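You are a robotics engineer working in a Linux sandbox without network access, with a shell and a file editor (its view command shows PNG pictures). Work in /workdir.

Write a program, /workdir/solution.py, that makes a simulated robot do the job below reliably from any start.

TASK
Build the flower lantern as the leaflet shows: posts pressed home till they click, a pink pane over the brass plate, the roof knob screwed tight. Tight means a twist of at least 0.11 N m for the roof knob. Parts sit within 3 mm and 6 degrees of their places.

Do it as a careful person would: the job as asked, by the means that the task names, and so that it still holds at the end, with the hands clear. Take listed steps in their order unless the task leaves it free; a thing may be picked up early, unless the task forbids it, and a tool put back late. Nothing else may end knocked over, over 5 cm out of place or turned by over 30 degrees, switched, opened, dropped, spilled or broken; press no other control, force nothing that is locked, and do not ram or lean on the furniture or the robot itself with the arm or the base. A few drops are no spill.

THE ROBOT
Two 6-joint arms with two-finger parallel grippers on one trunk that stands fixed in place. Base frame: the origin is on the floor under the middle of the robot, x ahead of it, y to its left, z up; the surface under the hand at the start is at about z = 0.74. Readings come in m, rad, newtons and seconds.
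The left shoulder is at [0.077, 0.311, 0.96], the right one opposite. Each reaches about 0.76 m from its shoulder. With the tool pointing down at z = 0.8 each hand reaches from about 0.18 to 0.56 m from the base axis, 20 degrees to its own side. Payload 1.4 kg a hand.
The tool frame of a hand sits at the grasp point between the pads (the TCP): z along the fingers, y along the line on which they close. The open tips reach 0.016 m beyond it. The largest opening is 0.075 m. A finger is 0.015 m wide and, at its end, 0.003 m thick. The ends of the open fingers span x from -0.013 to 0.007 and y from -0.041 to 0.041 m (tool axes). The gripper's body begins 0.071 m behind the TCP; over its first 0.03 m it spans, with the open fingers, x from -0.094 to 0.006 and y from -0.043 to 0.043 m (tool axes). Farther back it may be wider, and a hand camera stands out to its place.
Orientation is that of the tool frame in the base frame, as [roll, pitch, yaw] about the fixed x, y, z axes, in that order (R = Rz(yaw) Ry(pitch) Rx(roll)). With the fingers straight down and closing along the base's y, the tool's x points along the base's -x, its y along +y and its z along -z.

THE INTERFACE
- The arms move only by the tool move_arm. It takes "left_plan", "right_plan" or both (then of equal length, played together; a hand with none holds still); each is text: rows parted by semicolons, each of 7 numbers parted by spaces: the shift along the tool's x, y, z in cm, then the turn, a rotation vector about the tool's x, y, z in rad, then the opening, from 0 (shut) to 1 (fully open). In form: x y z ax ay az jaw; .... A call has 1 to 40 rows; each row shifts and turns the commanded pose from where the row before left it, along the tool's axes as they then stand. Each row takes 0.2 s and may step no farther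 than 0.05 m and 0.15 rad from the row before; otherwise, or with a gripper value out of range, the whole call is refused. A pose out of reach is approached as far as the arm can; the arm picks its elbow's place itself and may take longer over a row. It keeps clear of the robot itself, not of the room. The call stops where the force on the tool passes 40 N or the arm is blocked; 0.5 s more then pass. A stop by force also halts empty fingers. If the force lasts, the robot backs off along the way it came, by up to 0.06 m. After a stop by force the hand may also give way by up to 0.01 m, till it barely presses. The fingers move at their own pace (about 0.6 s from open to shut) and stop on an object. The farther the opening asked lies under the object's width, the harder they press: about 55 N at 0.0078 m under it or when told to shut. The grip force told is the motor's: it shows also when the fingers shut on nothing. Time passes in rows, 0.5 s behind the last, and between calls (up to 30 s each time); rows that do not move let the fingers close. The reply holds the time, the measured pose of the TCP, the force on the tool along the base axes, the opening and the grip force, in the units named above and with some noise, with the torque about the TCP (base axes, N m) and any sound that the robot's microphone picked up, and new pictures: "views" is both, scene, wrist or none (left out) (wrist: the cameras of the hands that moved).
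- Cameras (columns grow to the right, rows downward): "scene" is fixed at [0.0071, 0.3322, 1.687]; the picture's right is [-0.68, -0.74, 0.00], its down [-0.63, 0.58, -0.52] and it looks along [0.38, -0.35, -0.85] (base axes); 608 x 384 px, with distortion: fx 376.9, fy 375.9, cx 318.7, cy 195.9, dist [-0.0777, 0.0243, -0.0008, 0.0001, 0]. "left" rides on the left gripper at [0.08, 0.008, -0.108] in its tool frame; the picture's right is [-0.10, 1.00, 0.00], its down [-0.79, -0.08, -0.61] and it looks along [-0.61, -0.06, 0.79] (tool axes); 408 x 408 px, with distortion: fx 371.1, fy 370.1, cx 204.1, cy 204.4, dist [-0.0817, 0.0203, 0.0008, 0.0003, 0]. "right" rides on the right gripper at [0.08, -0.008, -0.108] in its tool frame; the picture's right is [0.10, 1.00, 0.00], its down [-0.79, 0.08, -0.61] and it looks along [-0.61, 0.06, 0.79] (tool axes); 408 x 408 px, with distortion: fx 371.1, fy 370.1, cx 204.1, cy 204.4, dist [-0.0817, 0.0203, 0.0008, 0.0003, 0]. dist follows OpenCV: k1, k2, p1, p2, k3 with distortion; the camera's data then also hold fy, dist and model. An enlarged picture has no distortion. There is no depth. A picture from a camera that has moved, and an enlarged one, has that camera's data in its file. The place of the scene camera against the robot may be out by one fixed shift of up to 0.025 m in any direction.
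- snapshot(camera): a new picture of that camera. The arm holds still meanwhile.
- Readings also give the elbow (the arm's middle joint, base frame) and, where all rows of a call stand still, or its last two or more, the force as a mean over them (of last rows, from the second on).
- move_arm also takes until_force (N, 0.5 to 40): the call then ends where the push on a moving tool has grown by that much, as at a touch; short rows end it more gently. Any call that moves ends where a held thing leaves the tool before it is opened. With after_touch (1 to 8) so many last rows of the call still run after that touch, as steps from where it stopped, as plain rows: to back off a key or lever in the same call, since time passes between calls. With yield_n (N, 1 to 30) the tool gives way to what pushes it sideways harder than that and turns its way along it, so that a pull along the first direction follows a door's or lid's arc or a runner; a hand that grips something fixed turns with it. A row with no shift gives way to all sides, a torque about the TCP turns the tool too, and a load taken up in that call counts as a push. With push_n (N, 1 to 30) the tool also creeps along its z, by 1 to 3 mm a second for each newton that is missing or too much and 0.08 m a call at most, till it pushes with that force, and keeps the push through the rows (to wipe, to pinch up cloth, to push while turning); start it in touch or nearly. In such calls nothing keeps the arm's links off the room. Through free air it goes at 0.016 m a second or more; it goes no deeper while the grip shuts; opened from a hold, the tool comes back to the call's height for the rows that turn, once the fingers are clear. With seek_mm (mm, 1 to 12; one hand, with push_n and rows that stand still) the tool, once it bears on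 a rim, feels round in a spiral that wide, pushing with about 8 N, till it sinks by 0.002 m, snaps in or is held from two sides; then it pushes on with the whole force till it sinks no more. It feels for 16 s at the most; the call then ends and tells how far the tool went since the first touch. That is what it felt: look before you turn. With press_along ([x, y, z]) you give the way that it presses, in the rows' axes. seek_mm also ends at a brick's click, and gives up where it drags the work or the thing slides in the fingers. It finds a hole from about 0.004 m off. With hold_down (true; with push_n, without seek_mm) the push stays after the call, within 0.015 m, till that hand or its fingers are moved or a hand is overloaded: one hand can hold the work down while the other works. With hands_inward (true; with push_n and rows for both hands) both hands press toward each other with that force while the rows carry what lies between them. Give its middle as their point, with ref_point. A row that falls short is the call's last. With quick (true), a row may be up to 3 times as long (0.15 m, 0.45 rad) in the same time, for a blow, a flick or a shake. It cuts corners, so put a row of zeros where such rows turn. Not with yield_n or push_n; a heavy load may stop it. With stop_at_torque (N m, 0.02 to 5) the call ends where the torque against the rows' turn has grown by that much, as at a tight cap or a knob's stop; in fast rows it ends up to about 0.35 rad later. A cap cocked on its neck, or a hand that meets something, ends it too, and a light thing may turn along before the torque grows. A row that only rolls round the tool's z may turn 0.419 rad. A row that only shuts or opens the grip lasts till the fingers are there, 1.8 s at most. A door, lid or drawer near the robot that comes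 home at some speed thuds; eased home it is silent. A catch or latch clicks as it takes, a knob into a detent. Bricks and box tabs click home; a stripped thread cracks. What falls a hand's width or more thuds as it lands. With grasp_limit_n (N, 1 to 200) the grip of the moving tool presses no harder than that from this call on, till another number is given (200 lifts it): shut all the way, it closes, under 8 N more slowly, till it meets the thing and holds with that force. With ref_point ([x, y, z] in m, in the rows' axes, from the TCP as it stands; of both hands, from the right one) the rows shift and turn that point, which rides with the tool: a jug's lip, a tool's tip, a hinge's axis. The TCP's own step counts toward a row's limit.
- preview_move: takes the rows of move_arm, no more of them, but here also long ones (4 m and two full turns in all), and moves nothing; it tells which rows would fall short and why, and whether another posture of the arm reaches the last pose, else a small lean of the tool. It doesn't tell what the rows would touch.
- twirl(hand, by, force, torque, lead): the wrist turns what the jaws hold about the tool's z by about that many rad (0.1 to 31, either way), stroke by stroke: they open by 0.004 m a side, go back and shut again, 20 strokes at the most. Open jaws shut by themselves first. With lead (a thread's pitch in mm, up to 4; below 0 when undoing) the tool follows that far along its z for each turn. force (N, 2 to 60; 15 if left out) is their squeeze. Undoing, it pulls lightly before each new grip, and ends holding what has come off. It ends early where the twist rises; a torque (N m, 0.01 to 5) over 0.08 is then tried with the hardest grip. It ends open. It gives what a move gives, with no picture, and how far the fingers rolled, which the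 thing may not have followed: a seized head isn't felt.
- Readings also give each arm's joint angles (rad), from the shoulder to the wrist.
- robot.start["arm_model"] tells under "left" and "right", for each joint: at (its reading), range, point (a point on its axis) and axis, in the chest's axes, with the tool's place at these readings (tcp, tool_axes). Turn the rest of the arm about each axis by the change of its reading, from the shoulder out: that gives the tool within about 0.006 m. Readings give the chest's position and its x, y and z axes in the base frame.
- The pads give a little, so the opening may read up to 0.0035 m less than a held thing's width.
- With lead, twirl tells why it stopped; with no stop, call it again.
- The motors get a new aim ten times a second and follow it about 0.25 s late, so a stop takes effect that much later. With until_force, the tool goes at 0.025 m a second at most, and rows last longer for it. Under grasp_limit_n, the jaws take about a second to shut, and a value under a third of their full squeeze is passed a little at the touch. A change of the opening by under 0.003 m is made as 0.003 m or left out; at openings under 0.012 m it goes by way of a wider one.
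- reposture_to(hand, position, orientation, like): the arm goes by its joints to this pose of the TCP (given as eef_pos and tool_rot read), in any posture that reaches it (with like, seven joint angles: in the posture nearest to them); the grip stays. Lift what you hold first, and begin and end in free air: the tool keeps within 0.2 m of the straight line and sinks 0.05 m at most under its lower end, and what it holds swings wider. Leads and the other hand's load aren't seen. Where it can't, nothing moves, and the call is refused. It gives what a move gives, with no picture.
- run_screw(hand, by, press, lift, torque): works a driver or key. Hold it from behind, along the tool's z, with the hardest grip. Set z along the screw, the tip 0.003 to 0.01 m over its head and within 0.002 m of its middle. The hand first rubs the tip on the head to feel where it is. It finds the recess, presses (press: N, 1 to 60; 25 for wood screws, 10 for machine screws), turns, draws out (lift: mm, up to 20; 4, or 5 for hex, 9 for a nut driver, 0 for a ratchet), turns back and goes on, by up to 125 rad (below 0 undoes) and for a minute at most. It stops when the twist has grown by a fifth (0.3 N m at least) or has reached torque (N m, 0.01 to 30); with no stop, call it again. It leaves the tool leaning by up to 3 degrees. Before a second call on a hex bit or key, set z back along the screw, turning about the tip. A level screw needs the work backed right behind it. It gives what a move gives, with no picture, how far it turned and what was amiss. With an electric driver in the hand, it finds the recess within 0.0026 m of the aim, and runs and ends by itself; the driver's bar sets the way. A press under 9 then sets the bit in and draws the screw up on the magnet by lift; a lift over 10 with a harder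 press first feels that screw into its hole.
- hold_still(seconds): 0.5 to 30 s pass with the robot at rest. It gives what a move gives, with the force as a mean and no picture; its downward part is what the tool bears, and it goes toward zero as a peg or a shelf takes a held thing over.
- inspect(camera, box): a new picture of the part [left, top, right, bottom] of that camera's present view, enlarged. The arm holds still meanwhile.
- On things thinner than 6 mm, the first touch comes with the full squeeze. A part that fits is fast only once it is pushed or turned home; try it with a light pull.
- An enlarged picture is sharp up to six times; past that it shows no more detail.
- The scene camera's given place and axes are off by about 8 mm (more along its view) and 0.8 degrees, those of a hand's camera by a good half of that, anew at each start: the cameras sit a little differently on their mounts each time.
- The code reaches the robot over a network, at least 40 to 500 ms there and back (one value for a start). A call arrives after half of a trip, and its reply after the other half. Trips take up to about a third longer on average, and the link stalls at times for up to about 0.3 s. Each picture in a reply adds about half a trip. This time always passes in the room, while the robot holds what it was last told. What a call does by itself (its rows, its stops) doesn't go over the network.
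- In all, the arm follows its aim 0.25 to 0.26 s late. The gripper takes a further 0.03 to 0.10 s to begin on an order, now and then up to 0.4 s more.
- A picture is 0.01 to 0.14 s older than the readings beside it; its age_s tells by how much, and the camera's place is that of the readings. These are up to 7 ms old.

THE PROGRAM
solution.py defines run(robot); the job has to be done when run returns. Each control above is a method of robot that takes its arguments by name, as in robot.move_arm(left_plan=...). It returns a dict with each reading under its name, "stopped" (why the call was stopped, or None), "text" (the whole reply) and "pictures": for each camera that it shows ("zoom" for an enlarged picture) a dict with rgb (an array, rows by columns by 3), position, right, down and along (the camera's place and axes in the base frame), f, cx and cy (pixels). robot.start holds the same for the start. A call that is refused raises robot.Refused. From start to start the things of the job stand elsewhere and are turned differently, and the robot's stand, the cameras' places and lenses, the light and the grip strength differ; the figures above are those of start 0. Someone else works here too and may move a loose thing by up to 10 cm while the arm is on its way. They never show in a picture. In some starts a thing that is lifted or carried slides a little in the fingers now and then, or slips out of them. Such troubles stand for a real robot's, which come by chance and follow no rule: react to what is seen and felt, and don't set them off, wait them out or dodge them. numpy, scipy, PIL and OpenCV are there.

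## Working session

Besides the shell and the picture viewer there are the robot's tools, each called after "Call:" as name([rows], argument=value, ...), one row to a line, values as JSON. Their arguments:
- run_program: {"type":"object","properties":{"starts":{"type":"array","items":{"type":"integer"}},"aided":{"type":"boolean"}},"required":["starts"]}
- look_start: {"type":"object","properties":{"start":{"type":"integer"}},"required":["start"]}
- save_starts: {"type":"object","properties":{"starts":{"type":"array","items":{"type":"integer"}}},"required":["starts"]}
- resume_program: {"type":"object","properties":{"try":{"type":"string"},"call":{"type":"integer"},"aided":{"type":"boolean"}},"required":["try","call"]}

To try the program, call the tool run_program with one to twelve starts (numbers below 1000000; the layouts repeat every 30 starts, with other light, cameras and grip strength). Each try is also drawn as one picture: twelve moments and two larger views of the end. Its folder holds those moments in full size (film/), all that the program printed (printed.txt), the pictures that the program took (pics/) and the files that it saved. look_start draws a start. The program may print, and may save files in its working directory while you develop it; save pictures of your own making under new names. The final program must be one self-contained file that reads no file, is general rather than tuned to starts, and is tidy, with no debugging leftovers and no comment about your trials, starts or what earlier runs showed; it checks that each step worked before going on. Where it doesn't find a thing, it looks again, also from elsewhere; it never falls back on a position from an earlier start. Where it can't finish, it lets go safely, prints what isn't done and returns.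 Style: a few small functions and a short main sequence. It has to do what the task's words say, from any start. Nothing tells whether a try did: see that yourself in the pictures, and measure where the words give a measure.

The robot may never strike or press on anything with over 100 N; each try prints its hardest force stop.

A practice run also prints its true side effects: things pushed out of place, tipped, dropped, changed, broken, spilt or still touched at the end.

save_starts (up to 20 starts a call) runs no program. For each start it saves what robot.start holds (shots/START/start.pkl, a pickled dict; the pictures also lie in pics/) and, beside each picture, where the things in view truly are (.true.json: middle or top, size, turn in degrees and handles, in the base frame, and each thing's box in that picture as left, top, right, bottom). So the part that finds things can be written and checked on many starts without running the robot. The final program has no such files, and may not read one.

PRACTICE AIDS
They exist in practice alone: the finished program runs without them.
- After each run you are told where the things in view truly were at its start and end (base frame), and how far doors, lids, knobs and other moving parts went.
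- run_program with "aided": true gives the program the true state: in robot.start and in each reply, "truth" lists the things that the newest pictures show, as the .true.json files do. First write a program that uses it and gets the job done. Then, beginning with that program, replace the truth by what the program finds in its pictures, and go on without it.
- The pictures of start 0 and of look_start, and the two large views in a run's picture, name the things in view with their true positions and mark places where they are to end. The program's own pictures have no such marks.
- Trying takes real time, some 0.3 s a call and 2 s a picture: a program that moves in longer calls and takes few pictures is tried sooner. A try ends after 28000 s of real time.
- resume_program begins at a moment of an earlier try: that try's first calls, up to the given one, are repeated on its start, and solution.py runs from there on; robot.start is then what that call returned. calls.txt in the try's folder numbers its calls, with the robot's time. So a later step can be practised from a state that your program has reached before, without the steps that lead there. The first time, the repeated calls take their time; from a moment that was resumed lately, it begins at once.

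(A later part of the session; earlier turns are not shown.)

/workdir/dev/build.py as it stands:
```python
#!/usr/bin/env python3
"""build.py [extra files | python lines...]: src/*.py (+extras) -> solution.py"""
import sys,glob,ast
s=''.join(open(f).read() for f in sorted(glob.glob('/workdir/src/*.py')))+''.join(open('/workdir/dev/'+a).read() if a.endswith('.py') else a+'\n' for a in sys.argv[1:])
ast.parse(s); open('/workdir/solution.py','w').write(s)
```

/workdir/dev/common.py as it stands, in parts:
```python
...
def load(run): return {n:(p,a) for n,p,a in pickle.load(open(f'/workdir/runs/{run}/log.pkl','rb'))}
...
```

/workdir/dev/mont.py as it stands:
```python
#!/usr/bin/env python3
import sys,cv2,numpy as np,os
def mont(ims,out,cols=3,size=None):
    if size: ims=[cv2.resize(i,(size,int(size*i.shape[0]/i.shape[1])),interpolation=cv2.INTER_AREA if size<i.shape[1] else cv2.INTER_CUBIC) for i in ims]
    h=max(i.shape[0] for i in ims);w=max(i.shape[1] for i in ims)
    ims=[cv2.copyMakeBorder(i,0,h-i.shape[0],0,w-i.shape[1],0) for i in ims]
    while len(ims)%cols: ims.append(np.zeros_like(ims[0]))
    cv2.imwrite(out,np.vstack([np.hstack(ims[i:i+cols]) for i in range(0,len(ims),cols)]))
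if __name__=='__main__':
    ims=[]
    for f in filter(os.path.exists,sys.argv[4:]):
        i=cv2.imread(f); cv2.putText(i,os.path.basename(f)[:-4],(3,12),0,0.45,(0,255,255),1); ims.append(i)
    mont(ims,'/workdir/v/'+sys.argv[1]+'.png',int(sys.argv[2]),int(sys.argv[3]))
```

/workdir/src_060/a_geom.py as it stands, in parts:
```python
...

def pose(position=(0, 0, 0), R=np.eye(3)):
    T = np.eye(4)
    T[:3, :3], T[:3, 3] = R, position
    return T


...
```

View /workdir/v/a.png

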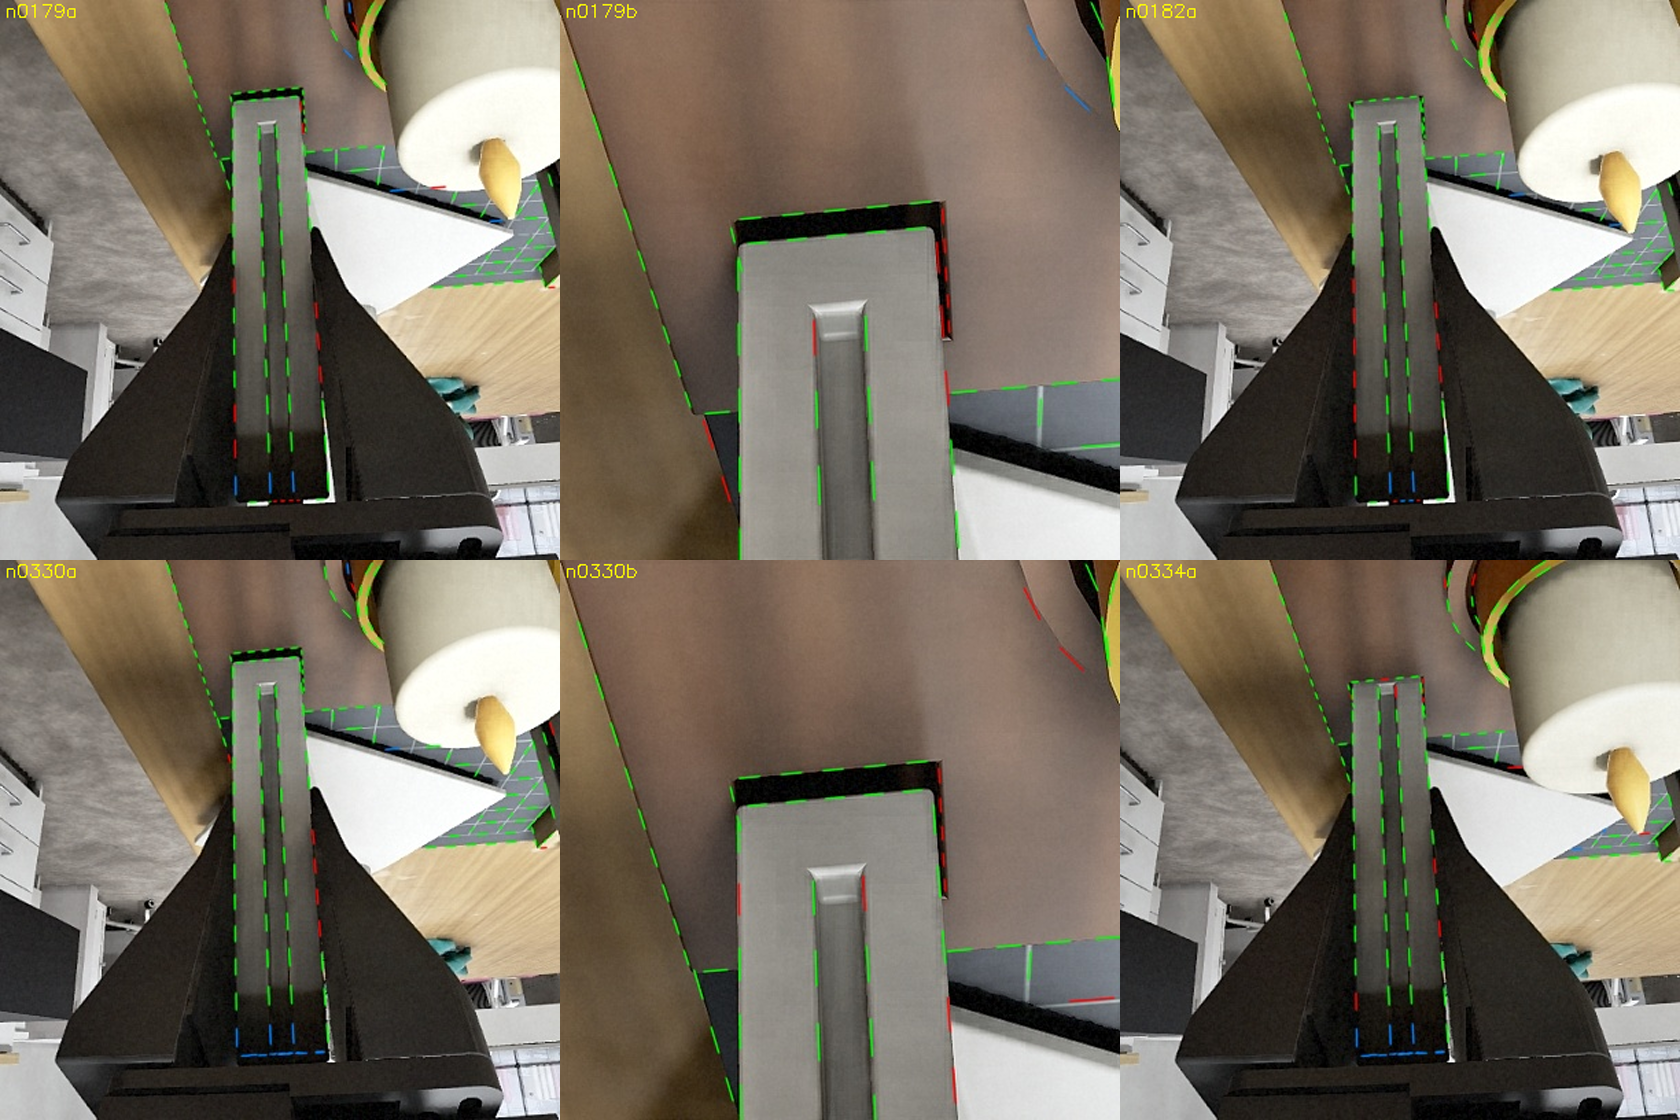

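```bash
cd /workdir/dev; ./build.py; python3 unused.py; rm -rf ../src_066; cp -r ../src ../src_066; cp ../solution.py ../solution_066.py; wc -l ../solution.py; grep -n "open(\|pickle\|truth\|RESUME\|log(" ../solution.py; diff ../solution_060.py ../solution.py
```

```text
unused def run
[]
2011 ../solution.py
435:        tint = np.log(cv2.blur(self.rgb, (3, 3)) + 15) @ weights
576:    grey = np.log(view.rgb.mean(2) + 20)
615:    image = cv2.GaussianBlur(np.log(cv2.morphologyEx(view.rgb, cv2.MORPH_OPEN, np.ones((4, 4))) + 25), (0, 0), 0.8)
914a915
>     `leans` are the turns, in degrees and either way, by which it may stand askew in a rack or a seat.
919c920
<                  tint=None):
---
>                  tint=None, leans=(2.5 * EX,)):
922c923
<         self.holds, self.tipping, self.tips, self.tint = holds, list(tipping), dict(tips), tint
---
>         self.holds, self.tipping, self.tips, self.tint, self.leans = holds, list(tipping), dict(tips), tint, leans
951c952
<         leaning = [(local @ pose(R=turn(lean * DEG * EX)), doubt, 6, 0.02) for lean in (-2.5, 2.5) if not level]
---
>         leaning = [(local @ pose(R=turn(way * lean)), doubt, 6, 0.02) for lean in self.leans for way in (-DEG, DEG) if not level]
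973c974
<                   local=upright(0.06, 0.15 + 0.06 * k)) for k in range(4)]
---
>                   local=upright(0.06, 0.15 + 0.06 * k), leans=(3 * EX, 4 * EY, 8 * EX, 8 * EY)) for k in range(4)]
1445a1447,1454
> def wedged(part, seat):
>     """Guesses for a part that is stuck askew in its seat: with its foot there, or with its middle where it seems to be."""
>     poses = [moved(seat.local, part.width / 2 * np.sin(lean) * EZ) @ pose(R=turn(lean * np.r_[way, 0]))
>              for lean in (11 * DEG, 22 * DEG) for way in ROUND[::2]]
>     poses += [moved(T, (apply(part.local, part.centre) - apply(T, part.centre)) * [1, 1, 0]) for T in poses]
>     return [(T, part.doubt(3, 5, 3), 9, 0.05) for T in poses]
> 
> 
1464a1474,1477
>         if part.fitted and part in (world.cup, world.candle):
>             weigh(0.6, wedged(part, seat), seat.holder)
>             if tried[-1][1] > max(0.48, tried[-2][1]):
>                 return 1, 1
1695a1709,1710
>     if seat.depth and not part.clicked and offset(part, seat)[1] > max(4 * MM, seat.depth - 2 * seat.bite):
>         raise lift_out(world, arm, seat, "stuck in the mouth of its place")
1929a1945,1946
>     if world.base.found_again:  # a fall or a push may have upset what it bears
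>         recover(world, {world.cup, world.candle})
```

Call:
run_program(starts=[612,613,614,615,616,617,618,619,620,621,622,623], aided=false)

```text
start 612: the program ran to its end; ended at 1319 s after 718 calls; force stops 0; side effects: none; picture: runs/066_start612/film.png
truly, at the start (base frame, m): candle cup middle [0.454, 0.024, 0.758], turned 173.0 degrees; battery candle middle [0.392, -0.217, 0.778], turned 35.0 degrees; flower pane middle [0.536, -0.252, 0.797], turned 0.0 degrees; flower pane middle [0.536, -0.312, 0.797], turned 0.0 degrees; flower pane middle [0.536, -0.432, 0.797], turned 0.0 degrees; flower pane middle [0.536, -0.372, 0.797], turned 0.0 degrees; top frame middle [0.369, 0.204, 0.753], turned 146.0 degrees; lantern roof middle [0.379, -0.488, 0.782], turned -176.0 degrees; lantern post middle [0.553, 0.23, 0.807], turned -90.0 degrees; lantern post middle [0.553, 0.17, 0.807], turned -90.0 degrees; lantern post middle [0.553, 0.11, 0.807], turned -90.0 degrees; lantern post middle [0.553, 0.05, 0.807], turned -90.0 degrees; roof knob middle [0.308, -0.018, 0.762], turned 90.0 degrees; lantern base middle [0.493, -0.1, 0.763], turned -90.0 degrees; work board middle [0.448, -0.1, 0.753], turned -90.0 degrees
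truly, at the end (base frame, m): flower pane middle [0.412, -0.16, 0.821], turned 89.0 degrees; flower pane middle [0.367, -0.206, 0.821], turned -1.0 degrees; flower pane middle [0.322, -0.16, 0.821], turned 89.0 degrees; top frame middle [0.368, -0.16, 0.878], turned 178.0 degrees; lantern roof middle [0.368, -0.16, 0.911], turned 177.0 degrees; lantern post middle [0.323, -0.115, 0.821], turned 179.0 degrees; lantern post middle [0.322, -0.204, 0.821], turned 179.0 degrees; lantern post middle [0.412, -0.206, 0.821], turned 180.0 degrees; roof knob middle [0.368, -0.16, 0.952], turned 162.0 degrees; lantern base middle [0.368, -0.16, 0.763], turned -91.0 degrees; work board middle [0.448, -0.1, 0.753], turned -90.0 degrees
The lantern is built.

start 613: the program ran to its end; ended at 1276 s after 682 calls; force stops 0; side effects: none; picture: runs/066_start613/film.png
truly, at the start (base frame, m): battery candle middle [0.468, -0.203, 0.778], turned -105.0 degrees; flower pane middle [0.536, -0.252, 0.797], turned 0.0 degrees; flower pane middle [0.536, -0.312, 0.797], turned 0.0 degrees; flower pane middle [0.536, -0.432, 0.797], turned 0.0 degrees; flower pane middle [0.536, -0.372, 0.797], turned 0.0 degrees; top frame middle [0.425, 0.224, 0.753], turned -13.0 degrees; lantern roof middle [0.396, -0.497, 0.781], turned -23.0 degrees; lantern post middle [0.553, 0.23, 0.807], turned -90.0 degrees; lantern post middle [0.553, 0.17, 0.807], turned -90.0 degrees; lantern post middle [0.553, 0.11, 0.807], turned -90.0 degrees; lantern post middle [0.553, 0.05, 0.807], turned -90.0 degrees; roof knob middle [0.302, -0.036, 0.762], turned 49.0 degrees; lantern base middle [0.493, -0.1, 0.763], turned -90.0 degrees; work board middle [0.448, -0.1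, 0.753], turned -90.0 degrees
truly, at the end (base frame, m): battery candle middle [0.369, -0.118, 0.806], turned -31.0 degrees; flower pane middle [0.413, -0.119, 0.821], turned 90.0 degrees; flower pane middle [0.368, -0.164, 0.821], turned -1.0 degrees; flower pane middle [0.323, -0.118, 0.821], turned 89.0 degrees; top frame middle [0.368, -0.119, 0.878], turned -1.0 degrees; lantern roof middle [0.368, -0.119, 0.911], turned -3.0 degrees; lantern post middle [0.323, -0.074, 0.821], turned 180.0 degrees; lantern post middle [0.322, -0.164, 0.821], turned 180.0 degrees; lantern post middle [0.413, -0.074, 0.821], turned 179.0 degrees; lantern post middle [0.412, -0.164, 0.821], turned 179.0 degrees; roof knob middle [0.368, -0.119, 0.952], turned 122.0 degrees; lantern base middle [0.368, -0.119, 0.763], turned -91.0 degrees; work board middle [0.448, -0.1, 0.753], turned -90.0 degrees
The lantern is built.

start 614: the program ran to its end; ended at 1278 s after 647 calls; force stops 0; side effects: none; picture: runs/066_start614/film.png
truly, at the start (base frame, m): candle cup middle [0.251, 0.096, 0.758], turned 61.0 degrees; battery candle middle [0.44, 0.292, 0.778], turned -75.0 degrees; flower pane middle [0.486, -0.152, 0.797], turned 0.0 degrees; flower pane middle [0.486, -0.212, 0.797], turned 0.0 degrees; flower pane middle [0.486, -0.332, 0.797], turned 0.0 degrees; flower pane middle [0.486, -0.272, 0.797], turned 0.0 degrees; top frame middle [0.305, 0.281, 0.753], turned -146.0 degrees; lantern roof middle [0.286, -0.241, 0.783], turned -100.0 degrees; lantern post middle [0.503, 0.33, 0.807], turned -90.0 degrees; lantern post middle [0.503, 0.27, 0.807], turned -90.0 degrees; lantern post middle [0.503, 0.21, 0.807], turned -90.0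 degrees; lantern post middle [0.503, 0.15, 0.807], turned -90.0 degrees; roof knob middle [0.564, -0.395, 0.754], turned -21.0 degrees
truly, at the end (base frame, m): battery candle middle [0.319, -0.055, 0.806], turned -76.0 degrees; flower pane middle [0.319, -0.01, 0.821], turned 0.0 degrees; flower pane middle [0.318, -0.1, 0.821], turned 0.0 degrees; flower pane middle [0.273, -0.055, 0.821], turned 90.0 degrees; top frame middle [0.318, -0.056, 0.878], turned 89.0 degrees; lantern roof middle [0.318, -0.056, 0.911], turned -93.0 degrees; lantern post middle [0.273, -0.01, 0.821], turned 180.0 degrees; lantern post middle [0.273, -0.1, 0.821], turned -179.0 degrees; lantern post middle [0.363, -0.011, 0.821], turned -180.0 degrees; lantern post middle [0.363, -0.101, 0.821], turned -179.0 degrees; roof knob middle [0.318, -0.056, 0.952], turned 109.0 degrees; lantern base middle [0.318, -0.056, 0.763], turned -90.0 degrees
Trying again, as the candle is not where it was.
The lantern is built.

start 615: the program ran to its end; ended at 1287 s after 730 calls; force stops 0; side effects: none; picture: runs/066_start615/film.png
truly, at the start (base frame, m): candle cup middle [0.395, 0.221, 0.758], turned -142.0 degrees; battery candle middle [0.302, 0.133, 0.778], turned -131.0 degrees; flower pane middle [0.536, -0.152, 0.797], turned 0.0 degrees; flower pane middle [0.536, -0.212, 0.797], turned 0.0 degrees; flower pane middle [0.536, -0.332, 0.797], turned 0.0 degrees; flower pane middle [0.536, -0.272, 0.797], turned 0.0 degrees; top frame middle [0.378, 0.371, 0.753], turned 110.0 degrees; lantern roof middle [0.335, -0.255, 0.783], turned -96.0 degrees; lantern post middle [0.553, 0.33, 0.807], turned -90.0 degrees; lantern post middle [0.553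, 0.27, 0.807], turned -90.0 degrees; lantern post middle [0.553, 0.21, 0.807], turned -90.0 degrees; lantern post middle [0.553, 0.15, 0.807], turned -90.0 degrees; roof knob middle [0.362, -0.133, 0.762], turned 16.0 degrees; lantern base middle [0.493, 0.0, 0.763], turned -90.0 degrees; work board middle [0.448, 0.0, 0.753], turned -90.0 degrees
truly, at the end (base frame, m): battery candle middle [0.369, -0.129, 0.806], turned -131.0 degrees; flower pane middle [0.414, -0.128, 0.821], turned 89.0 degrees; flower pane middle [0.368, -0.084, 0.821], turned -1.0 degrees; flower pane middle [0.367, -0.173, 0.821], turned -1.0 degrees; flower pane middle [0.323, -0.128, 0.821], turned 90.0 degrees; top frame middle [0.368, -0.129, 0.878], turned 88.0 degrees; lantern roof middle [0.368, -0.129, 0.911], turned -93.0 degrees; lantern post middle [0.324, -0.083, 0.821], turned -180.0 degrees; lantern post middle [0.323, -0.173, 0.821], turned 180.0 degrees; lantern post middle [0.414, -0.084, 0.821], turned 180.0 degrees; lantern post middle [0.413, -0.174, 0.821], turned 180.0 degrees; roof knob middle [0.368, -0.129, 0.952], turned 149.0 degrees; lantern base middle [0.368, -0.129, 0.763], turned -91.0 degrees
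Trying again, as the roof is not where it was.
The lantern is built.

start 616: the program ran to its end; ended at 1473 s after 736 calls; force stops 0; side effects: none; picture: runs/066_start616/film.png
truly, at the start (base frame, m): candle cup middle [0.328, -0.101, 0.758], turned -80.0 degrees; battery candle middle [0.503, 0.157, 0.778], turned -13.0 degrees; flower pane middle [0.536, -0.202, 0.797], turned 0.0 degrees; flower pane middle [0.536, -0.262, 0.797], turned 0.0 degrees; flower pane middle [0.536, -0.382, 0.797], turned 0.0 degrees; flower pane middle [0.536, -0.322, 0.797], turned 0.0 degrees; top frame middle [0.438, 0.278, 0.753], turned -166.0 degrees; lantern roof middle [0.383, -0.394, 0.783], turned -126.0 degrees; lantern post middle [0.553, 0.28, 0.807], turned -90.0 degrees; lantern post middle [0.553, 0.22, 0.807], turned -90.0 degrees; lantern post middle [0.553, 0.16, 0.807], turned -90.0 degrees; lantern post middle [0.553, 0.1, 0.807], turned -90.0 degrees; roof knob middle [0.443, -0.2, 0.762], turned 139.0 degrees
truly, at the end (base frame, m): flower pane middle [0.411, -0.152, 0.821], turned 89.0 degrees; flower pane middle [0.365, -0.196, 0.821], turned -1.0 degrees; flower pane middle [0.321, -0.15, 0.821], turned 89.0 degrees; top frame middle [0.367, -0.151, 0.878], turned 178.0 degrees; lantern roof middle [0.367, -0.151, 0.911], turned -93.0 degrees; lantern post middle [0.322, -0.105, 0.821], turned 179.0 degrees; lantern post middle [0.321, -0.195, 0.821], turned -179.0 degrees; lantern post middle [0.411, -0.197, 0.821], turned -91.0 degrees; roof knob middle [0.367, -0.151, 0.952], turned -134.0 degrees; lantern base middle [0.367, -0.151, 0.763], turned -91.0 degrees
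The lantern is built.

start 617: the program ran to its end; ended at 1498 s after 674 calls; force stops 0; side effects: none; picture: runs/066_start617/film.png
truly, at the start (base frame, m): candle cup middle [0.229, 0.083, 0.754], turned 118.0 degrees; battery candle middle [0.301, 0.116, 0.778], turned 24.0 degrees; flower pane middle [0.486, -0.202, 0.797], turned 0.0 degrees; flower pane middle [0.486, -0.262, 0.797], turned 0.0 degrees; flower pane middle [0.486, -0.382, 0.797], turned 0.0 degrees; flower pane middle [0.486, -0.322, 0.797], turned 0.0 degrees; top frame middle [0.364, 0.303, 0.753], turned 43.0 degrees; lantern roof middle [0.352, -0.309, 0.783], turned -98.0 degrees; lantern post middle [0.503, 0.28, 0.807], turned -90.0 degrees; lantern post middle [0.503, 0.22, 0.807], turned -90.0 degrees; lantern post middle [0.503, 0.16, 0.807], turned -90.0 degrees; lantern post middle [0.503, 0.1, 0.807], turned -90.0 degrees; lantern base middle [0.443, -0.05, 0.763], turned -90.0 degrees; work board middle [0.398, -0.05, 0.753], turned -90.0 degrees
truly, at the end (base frame, m): battery candle middle [0.319, -0.078, 0.806], turned -6.0 degrees; flower pane middle [0.364, -0.077, 0.821], turned 90.0 degrees; flower pane middle [0.319, -0.032, 0.821], turned 1.0 degrees; flower pane middle [0.32, -0.122, 0.821], turned 0.0 degrees; flower pane middle [0.273, -0.078, 0.821], turned 91.0 degrees; top frame middle [0.319, -0.077, 0.878], turned -1.0 degrees; lantern roof middle [0.319, -0.077, 0.911], turned -92.0 degrees; lantern post middle [0.273, -0.032, 0.821], turned 179.0 degrees; lantern post middle [0.274, -0.122, 0.821], turned 180.0 degrees; lantern post middle [0.363, -0.032, 0.821], turned -179.0 degrees; lantern post middle [0.364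, -0.122, 0.821], turned -180.0 degrees; roof knob middle [0.319, -0.077, 0.952], turned -89.0 degrees; lantern base middle [0.319, -0.077, 0.763], turned -90.0 degrees
The lantern is built.

start 618: the program ran to its end; ended at 2109 s after 929 calls; force stops 0; side effects: none; picture: runs/066_start618/film.png
truly, at the start (base frame, m): candle cup middle [0.607, -0.212, 0.756], turned -153.0 degrees; battery candle middle [0.386, -0.211, 0.778], turned -77.0 degrees; flower pane middle [0.536, -0.352, 0.797], turned 0.0 degrees; flower pane middle [0.536, -0.412, 0.797], turned 0.0 degrees; flower pane middle [0.536, -0.532, 0.797], turned 0.0 degrees; flower pane middle [0.536, -0.472, 0.797], turned 0.0 degrees; top frame middle [0.381, 0.159, 0.753], turned -99.0 degrees; lantern roof middle [0.387, -0.528, 0.783], turned -91.0 degrees; lantern post middle [0.553, 0.13, 0.807], turned -90.0 degrees; lantern post middle [0.553, 0.07, 0.807], turned -90.0 degrees; lantern post middle [0.553, 0.01, 0.807], turned -90.0 degrees; lantern post middle [0.553, -0.05, 0.807], turned -90.0 degrees; roof knob middle [0.367, -0.368, 0.762], turned 61.0 degrees
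truly, at the end (base frame, m): battery candle middle [0.355, -0.117, 0.806], turned -81.0 degrees; flower pane middle [0.398, -0.12, 0.821], turned 86.0 degrees; flower pane middle [0.357, -0.072, 0.821], turned -4.0 degrees; flower pane middle [0.35, -0.162, 0.821], turned -4.0 degrees; flower pane middle [0.308, -0.113, 0.821], turned 86.0 degrees; top frame middle [0.353, -0.117, 0.878], turned -95.0 degrees; lantern roof middle [0.353, -0.117, 0.911], turned -96.0 degrees; lantern post middle [0.311, -0.069, 0.821], turned 176.0 degrees; lantern post middle [0.305, -0.159, 0.821], turned 176.0 degrees; lantern post middle [0.401, -0.075, 0.821], turned -94.0 degrees; lantern post middle [0.395, -0.165, 0.821], turned -94.0 degrees; roof knob middle [0.353, -0.117, 0.952], turned -156.0 degrees; work board middle [0.448, -0.2, 0.753], turned -90.0 degrees; lantern base middle [0.353, -0.117, 0.763], turned -94.0 degrees
Trying again, as the post does not sit in its place.
Trying again, as the post did not go into its place.
Trying again, as the knob is not where it was.
The lantern is built.

start 619: the program ran to its end; ended at 1738 s after 942 calls; force stops 1, the hardest at 40 N; side effects: none; picture: runs/066_start619/film.png
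truly, at the start (base frame, m): candle cup middle [0.465, 0.02, 0.758], turned 1.0 degrees; battery candle middle [0.513, 0.324, 0.758], turned -179.0 degrees; flower pane middle [0.536, -0.252, 0.797], turned 0.0 degrees; flower pane middle [0.536, -0.312, 0.797], turned 0.0 degrees; flower pane middle [0.536, -0.432, 0.797], turned 0.0 degrees; flower pane middle [0.536, -0.372, 0.797], turned 0.0 degrees; top frame middle [0.37, 0.263, 0.753], turned 176.0 degrees; lantern roof middle [0.372, -0.416, 0.783], turned -167.0 degrees; lantern post middle [0.553, 0.23, 0.807], turned -90.0 degrees; lantern post middle [0.553, 0.17, 0.807], turned -90.0 degrees; lantern post middle [0.553, 0.11, 0.807], turned -90.0 degrees; lantern post middle [0.553, 0.05, 0.807], turned -90.0 degrees; roof knob middle [0.363, -0.062, 0.762], turned 83.0 degrees; work board middle [0.448, -0.1, 0.753], turned -90.0 degrees; lantern base middle [0.493, -0.1, 0.763], turned -90.0 degrees
truly, at the end (base frame, m): flower pane middle [0.411, -0.118, 0.821], turned 94.0 degrees; flower pane middle [0.371, -0.167, 0.821], turned 4.0 degrees; flower pane middle [0.321, -0.126, 0.821], turned 94.0 degrees; top frame middle [0.367, -0.122, 0.878], turned -177.0 degrees; lantern roof middle [0.367, -0.122, 0.911], turned -178.0 degrees; lantern post middle [0.319, -0.08, 0.821], turned -176.0 degrees; lantern post middle [0.325, -0.17, 0.821], turned -176.0 degrees; lantern post middle [0.415, -0.164, 0.821], turned 94.0 degrees; roof knob middle [0.367, -0.122, 0.952], turned -110.0 degrees; lantern base middle [0.367, -0.122, 0.763], turned -86.0 degrees; work board middle [0.448, -0.1, 0.753], turned -90.0 degrees
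Trying again, as the post found nothing to stand on.
Trying again, as the post found nothing to stand on.
Trying again, as the post found nothing to stand on.
Trying again, as the knob or the roof has come out of its place.
The lantern is built.

start 620: the program ran to its end; ended at 1473 s after 841 calls; force stops 0; side effects: none; picture: runs/066_start620/film.png
truly, at the start (base frame, m): candle cup middle [0.422, 0.226, 0.758], turned -113.0 degrees; battery candle middle [0.337, 0.123, 0.778], turned -166.0 degrees; flower pane middle [0.536, -0.102, 0.797], turned 0.0 degrees; flower pane middle [0.536, -0.162, 0.797], turned 0.0 degrees; flower pane middle [0.536, -0.282, 0.797], turned 0.0 degrees; flower pane middle [0.536, -0.222, 0.797], turned 0.0 degrees; top frame middle [0.445, 0.408, 0.753], turned -59.0 degrees; lantern roof middle [0.348, -0.218, 0.783], turned 36.0 degrees; lantern post middle [0.553, 0.38, 0.807], turned -90.0 degrees; lantern post middle [0.553, 0.32, 0.807], turned -90.0 degrees; lantern post middle [0.553, 0.26, 0.807], turned -90.0 degrees; lantern post middle [0.553, 0.2, 0.807], turned -90.0 degrees; roof knob middle [0.283, 0.139, 0.754], turned -18.0 degrees; lantern base middle [0.493, 0.05, 0.763], turned -90.0 degrees; work board middle [0.448, 0.05, 0.753], turned -90.0 degrees
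truly, at the end (base frame, m): flower pane middle [0.364, -0.193, 0.821], turned 2.0 degrees; flower pane middle [0.318, -0.149, 0.821], turned 92.0 degrees; top frame middle [0.363, -0.148, 0.878], turned -89.0 degrees; lantern roof middle [0.363, -0.148, 0.911], turned -1.0 degrees; lantern post middle [0.317, -0.105, 0.821], turned -178.0 degrees; lantern post middle [0.319, -0.195, 0.821], turned -178.0 degrees; lantern post middle [0.409, -0.192, 0.821], turned -179.0 degrees; roof knob middle [0.363, -0.148, 0.952], turned -49.0 degrees; lantern base middle [0.363, -0.148, 0.763], turned -88.0 degrees
Trying again, as the base slipped out of the fingers.
Trying again, as the pane does not sit in its place.
The lantern is built.

start 621: the program ran to its end; ended at 1235 s after 652 calls; force stops 0; side effects: none; picture: runs/066_start621/film.png
truly, at the start (base frame, m): candle cup middle [0.367, -0.002, 0.758], turned -114.0 degrees; battery candle middle [0.381, -0.214, 0.778], turned -108.0 degrees; flower pane middle [0.536, -0.252, 0.797], turned 0.0 degrees; flower pane middle [0.536, -0.312, 0.797], turned 0.0 degrees; flower pane middle [0.536, -0.432, 0.797], turned 0.0 degrees; flower pane middle [0.536, -0.372, 0.797], turned 0.0 degrees; top frame middle [0.441, 0.175, 0.753], turned 22.0 degrees; lantern roof middle [0.347, -0.406, 0.783], turned -21.0 degrees; lantern post middle [0.553, 0.23, 0.807], turned -90.0 degrees; lantern post middle [0.553, 0.17, 0.807], turned -90.0 degrees; lantern post middle [0.553, 0.11, 0.807], turned -90.0 degrees; lantern post middle [0.553, 0.05, 0.807], turned -90.0 degrees; roof knob middle [0.365, -0.071, 0.762], turned 54.0 degrees
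truly, at the end (base frame, m): flower pane middle [0.411, -0.145, 0.821], turned 90.0 degrees; flower pane middle [0.367, -0.101, 0.821], turned 0.0 degrees; flower pane middle [0.367, -0.19, 0.821], turned 0.0 degrees; flower pane middle [0.321, -0.145, 0.821], turned 90.0 degrees; top frame middle [0.366, -0.145, 0.878], turned -1.0 degrees; lantern roof middle [0.366, -0.145, 0.911], turned -2.0 degrees; lantern post middle [0.321, -0.1, 0.821], turned 179.0 degrees; lantern post middle [0.321, -0.19, 0.821], turned -180.0 degrees; lantern post middle [0.411, -0.1, 0.821], turned -179.0 degrees; lantern post middle [0.411, -0.19, 0.821], turned -90.0 degrees; roof knob middle [0.366, -0.145, 0.952], turned 112.0 degrees; lantern base middle [0.366, -0.145, 0.763], turned -90.0 degrees; work board middle [0.448, -0.1, 0.753], turned -90.0 degrees
The lantern is built.

start 622: the program ran to its end; ended at 1686 s after 771 calls; force stops 0; side effects: none; picture: runs/066_start622/film.png
truly, at the start (base frame, m): candle cup middle [0.286, 0.102, 0.755], turned 60.0 degrees; battery candle middle [0.404, 0.138, 0.778], turned 54.0 degrees; flower pane middle [0.536, -0.252, 0.797], turned 0.0 degrees; flower pane middle [0.536, -0.312, 0.797], turned 0.0 degrees; flower pane middle [0.536, -0.432, 0.797], turned 0.0 degrees; flower pane middle [0.536, -0.372, 0.797], turned 0.0 degrees; top frame middle [0.367, 0.271, 0.753], turned 1.0 degrees; lantern roof middle [0.341, -0.439, 0.783], turned 98.0 degrees; lantern post middle [0.553, 0.23, 0.807], turned -90.0 degrees; lantern post middle [0.553, 0.17, 0.807], turned -90.0 degrees; lantern post middle [0.553, 0.11, 0.807], turned -90.0 degrees; lantern post middle [0.553, 0.05, 0.807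], turned -90.0 degrees; roof knob middle [0.615, -0.153, 0.754], turned 63.0 degrees
truly, at the end (base frame, m): flower pane middle [0.415, -0.161, 0.821], turned 90.0 degrees; flower pane middle [0.37, -0.115, 0.821], turned 0.0 degrees; flower pane middle [0.37, -0.205, 0.821], turned 0.0 degrees; flower pane middle [0.324, -0.161, 0.821], turned 90.0 degrees; top frame middle [0.37, -0.161, 0.878], turned -1.0 degrees; lantern roof middle [0.37, -0.161, 0.911], turned 88.0 degrees; lantern post middle [0.325, -0.116, 0.821], turned -180.0 degrees; lantern post middle [0.325, -0.206, 0.821], turned -180.0 degrees; lantern post middle [0.415, -0.116, 0.821], turned -180.0 degrees; lantern post middle [0.415, -0.206, 0.821], turned 90.0 degrees; roof knob middle [0.37, -0.161, 0.952], turned 107.0 degrees; lantern base middle [0.37, -0.161, 0.763], turned -90.0 degrees; work board middle [0.448, -0.1, 0.753], turned -90.0 degrees
Trying again, as the frame slipped out of the fingers.
The lantern is built.

start 623: the program ran to its end; ended at 1248 s after 703 calls; force stops 0; side effects: none; picture: runs/066_start623/film.png
truly, at the start (base frame, m): candle cup middle [0.399, 0.12, 0.758], turned -45.0 degrees; battery candle middle [0.464, 0.259, 0.778], turned -24.0 degrees; flower pane middle [0.536, -0.252, 0.797], turned 0.0 degrees; flower pane middle [0.536, -0.312, 0.797], turned 0.0 degrees; flower pane middle [0.536, -0.432, 0.797], turned 0.0 degrees; flower pane middle [0.536, -0.372, 0.797], turned 0.0 degrees; top frame middle [0.327, 0.248, 0.753], turned 6.0 degrees; lantern roof middle [0.327, -0.411, 0.783], turned -171.0 degrees; lantern post middle [0.553, 0.23, 0.807], turned -90.0 degrees; lantern post middle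 [0.553, 0.17, 0.807], turned -90.0 degrees; lantern post middle [0.553, 0.11, 0.807], turned -90.0 degrees; lantern post middle [0.553, 0.05, 0.807], turned -90.0 degrees; roof knob middle [0.312, -0.294, 0.762], turned 111.0 degrees; lantern base middle [0.493, -0.1, 0.763], turned -90.0 degrees; work board middle [0.448, -0.1, 0.753], turned -90.0 degrees
truly, at the end (base frame, m): flower pane middle [0.412, -0.168, 0.821], turned 90.0 degrees; flower pane middle [0.367, -0.213, 0.821], turned -1.0 degrees; flower pane middle [0.323, -0.167, 0.821], turned 90.0 degrees; top frame middle [0.367, -0.168, 0.878], turned 89.0 degrees; lantern roof middle [0.367, -0.168, 0.911], turned 177.0 degrees; lantern post middle [0.323, -0.123, 0.821], turned -180.0 degrees; lantern post middle [0.322, -0.213, 0.821], turned -90.0 degrees; lantern post middle [0.412, -0.213, 0.821], turned -89.0 degrees; roof knob middle [0.367, -0.168, 0.952], turned -161.0 degrees; lantern base middle [0.367, -0.168, 0.763], turned -90.0 degrees; work board middle [0.448, -0.1, 0.753], turned -90.0 degrees
The lantern is built.
```

```bash
cd /workdir/dev; cmp ../solution.py ../solution_066.py && echo same; cat t87.py; python3 t87.py 066_start 6 0.62 0.78 0.84
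```

```text
same
"""t87.py RUNPREFIX: for each clean run, late hand pictures that look at the candle"""
import cv2,glob,sys,json,numpy as np,os
from mont import mont
ims=[]
for d in sorted(glob.glob(f'/workdir/runs/{sys.argv[1]}*')):
    fs=[f for f in sorted(glob.glob(d+'/pics/*_left.png')+glob.glob(d+'/pics/*_right.png'),key=lambda f:int(os.path.basename(f).split('_')[0]))]
    # the last pictures in which the yellow flame and the pale candle show
    best=[]
    for f in fs[len(fs)//2:]:
        im=cv2.imread(f); hsv=cv2.cvtColor(im,cv2.COLOR_BGR2HSV)
        pink=((hsv[...,0]>150)&(hsv[...,1]>100)&(hsv[...,2]>50)).sum(); teal=((abs(hsv[...,0].astype(int)-88)<12)&(hsv[...,1]>100)&(hsv[...,2]>30)).sum()
        best.append((min(pink,teal),f))
    k=int(sys.argv[2]); n=len(fs)
    for frac in map(float,sys.argv[3:]):
        f=fs[int(n*frac)]; im=cv2.imread(f); im=(255*(im/255.)**.7).astype(np.uint8)
        cv2.putText(im,d[-3:]+' '+os.path.basename(f)[:-4],(3,16),0,.6,(0,255,255),2); ims.append(im)
mont(ims,'/workdir/v/a.png',int(sys.argv[2]),300)
```

View /workdir/v/a.png

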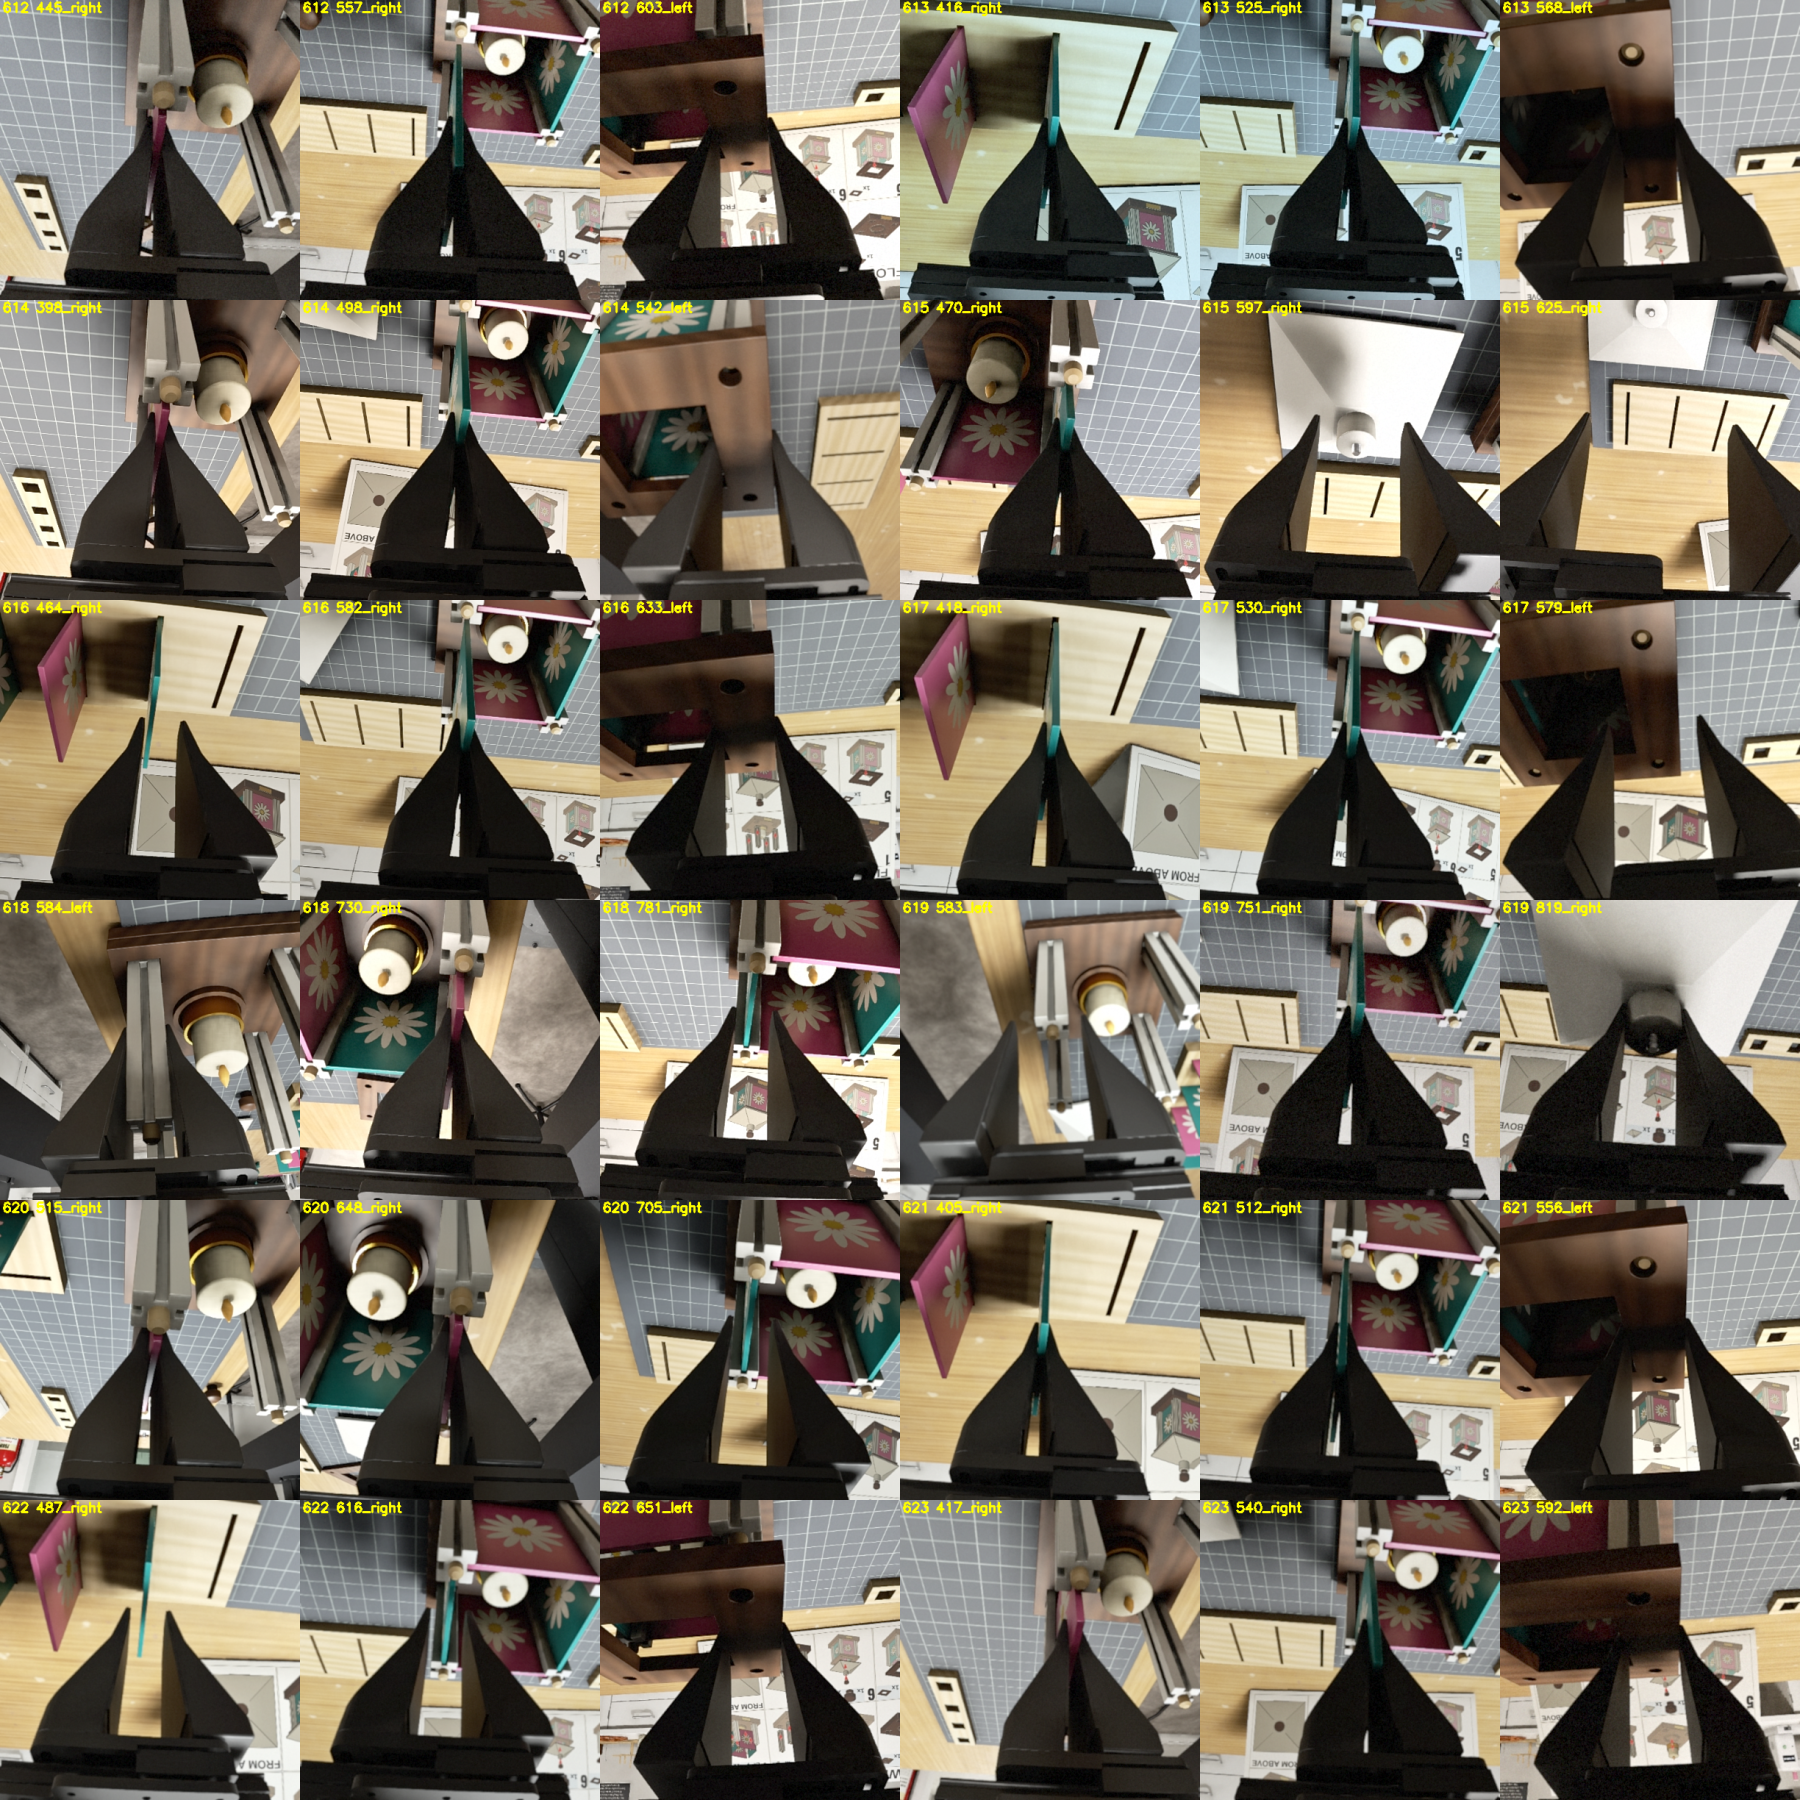

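```bash
cd /workdir/dev; ls ../runs/066_start619/film; python3 - <<'E'
import cv2,glob,json,numpy as np
from mont import mont
ends={612:(.368,-.16),613:(.368,-.119),614:(.318,-.056),615:(.368,-.129),616:(.367,-.151),617:(.319,-.077),618:(.353,-.117),619:(.367,-.122),620:(.363,-.148),621:(.366,-.145),622:(.37,-.161),623:(.367,-.168)}
ims=[]
for s,(x,y) in ends.items():
    d=f'/workdir/runs/066_start{s}'
    f=sorted(glob.glob(d+'/film/*'))
    f=[g for g in f if 'left' not in g and 'right' not in g][-1]
    im=cv2.imread(f); c=json.load(open(d+'/pics/000_scene.json')); k=im.shape[1]/608
    p=np.array([x,y,.83])-c['position']; u=c['cx']+c['f']*(p@c['right'])/(p@c['along']); v=c['cy']+c['f']*(p@c['down'])/(p@c['along'])
    crop=cv2.resize(im[int((v-60)*k):int((v+60)*k),int((u-60)*k):int((u+60)*k)],(420,420),interpolation=cv2.INTER_CUBIC)
    crop=(255*(crop/255.)**.75).astype(np.uint8)
    cv2.putText(crop,str(s),(3,20),0,.7,(0,255,255),2); ims.append(crop)
mont(ims,'/workdir/v/b.png',4,420)
E
grep -v "move_arm$\|snapshot$\|inspect$" ../runs/066_start619/calls.txt | head; grep -v "move_arm$\|snapshot$\|inspect$" ../runs/066_start618/calls.txt | head
```

```text
00_0s.png
01_29s.png
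02_100s.png
03_191s.png
04_334s.png
05_414s.png
06_575s.png
07_719s.png
08_988s.png
09_1220s.png
10_1601s.png
11_1738s.png
```

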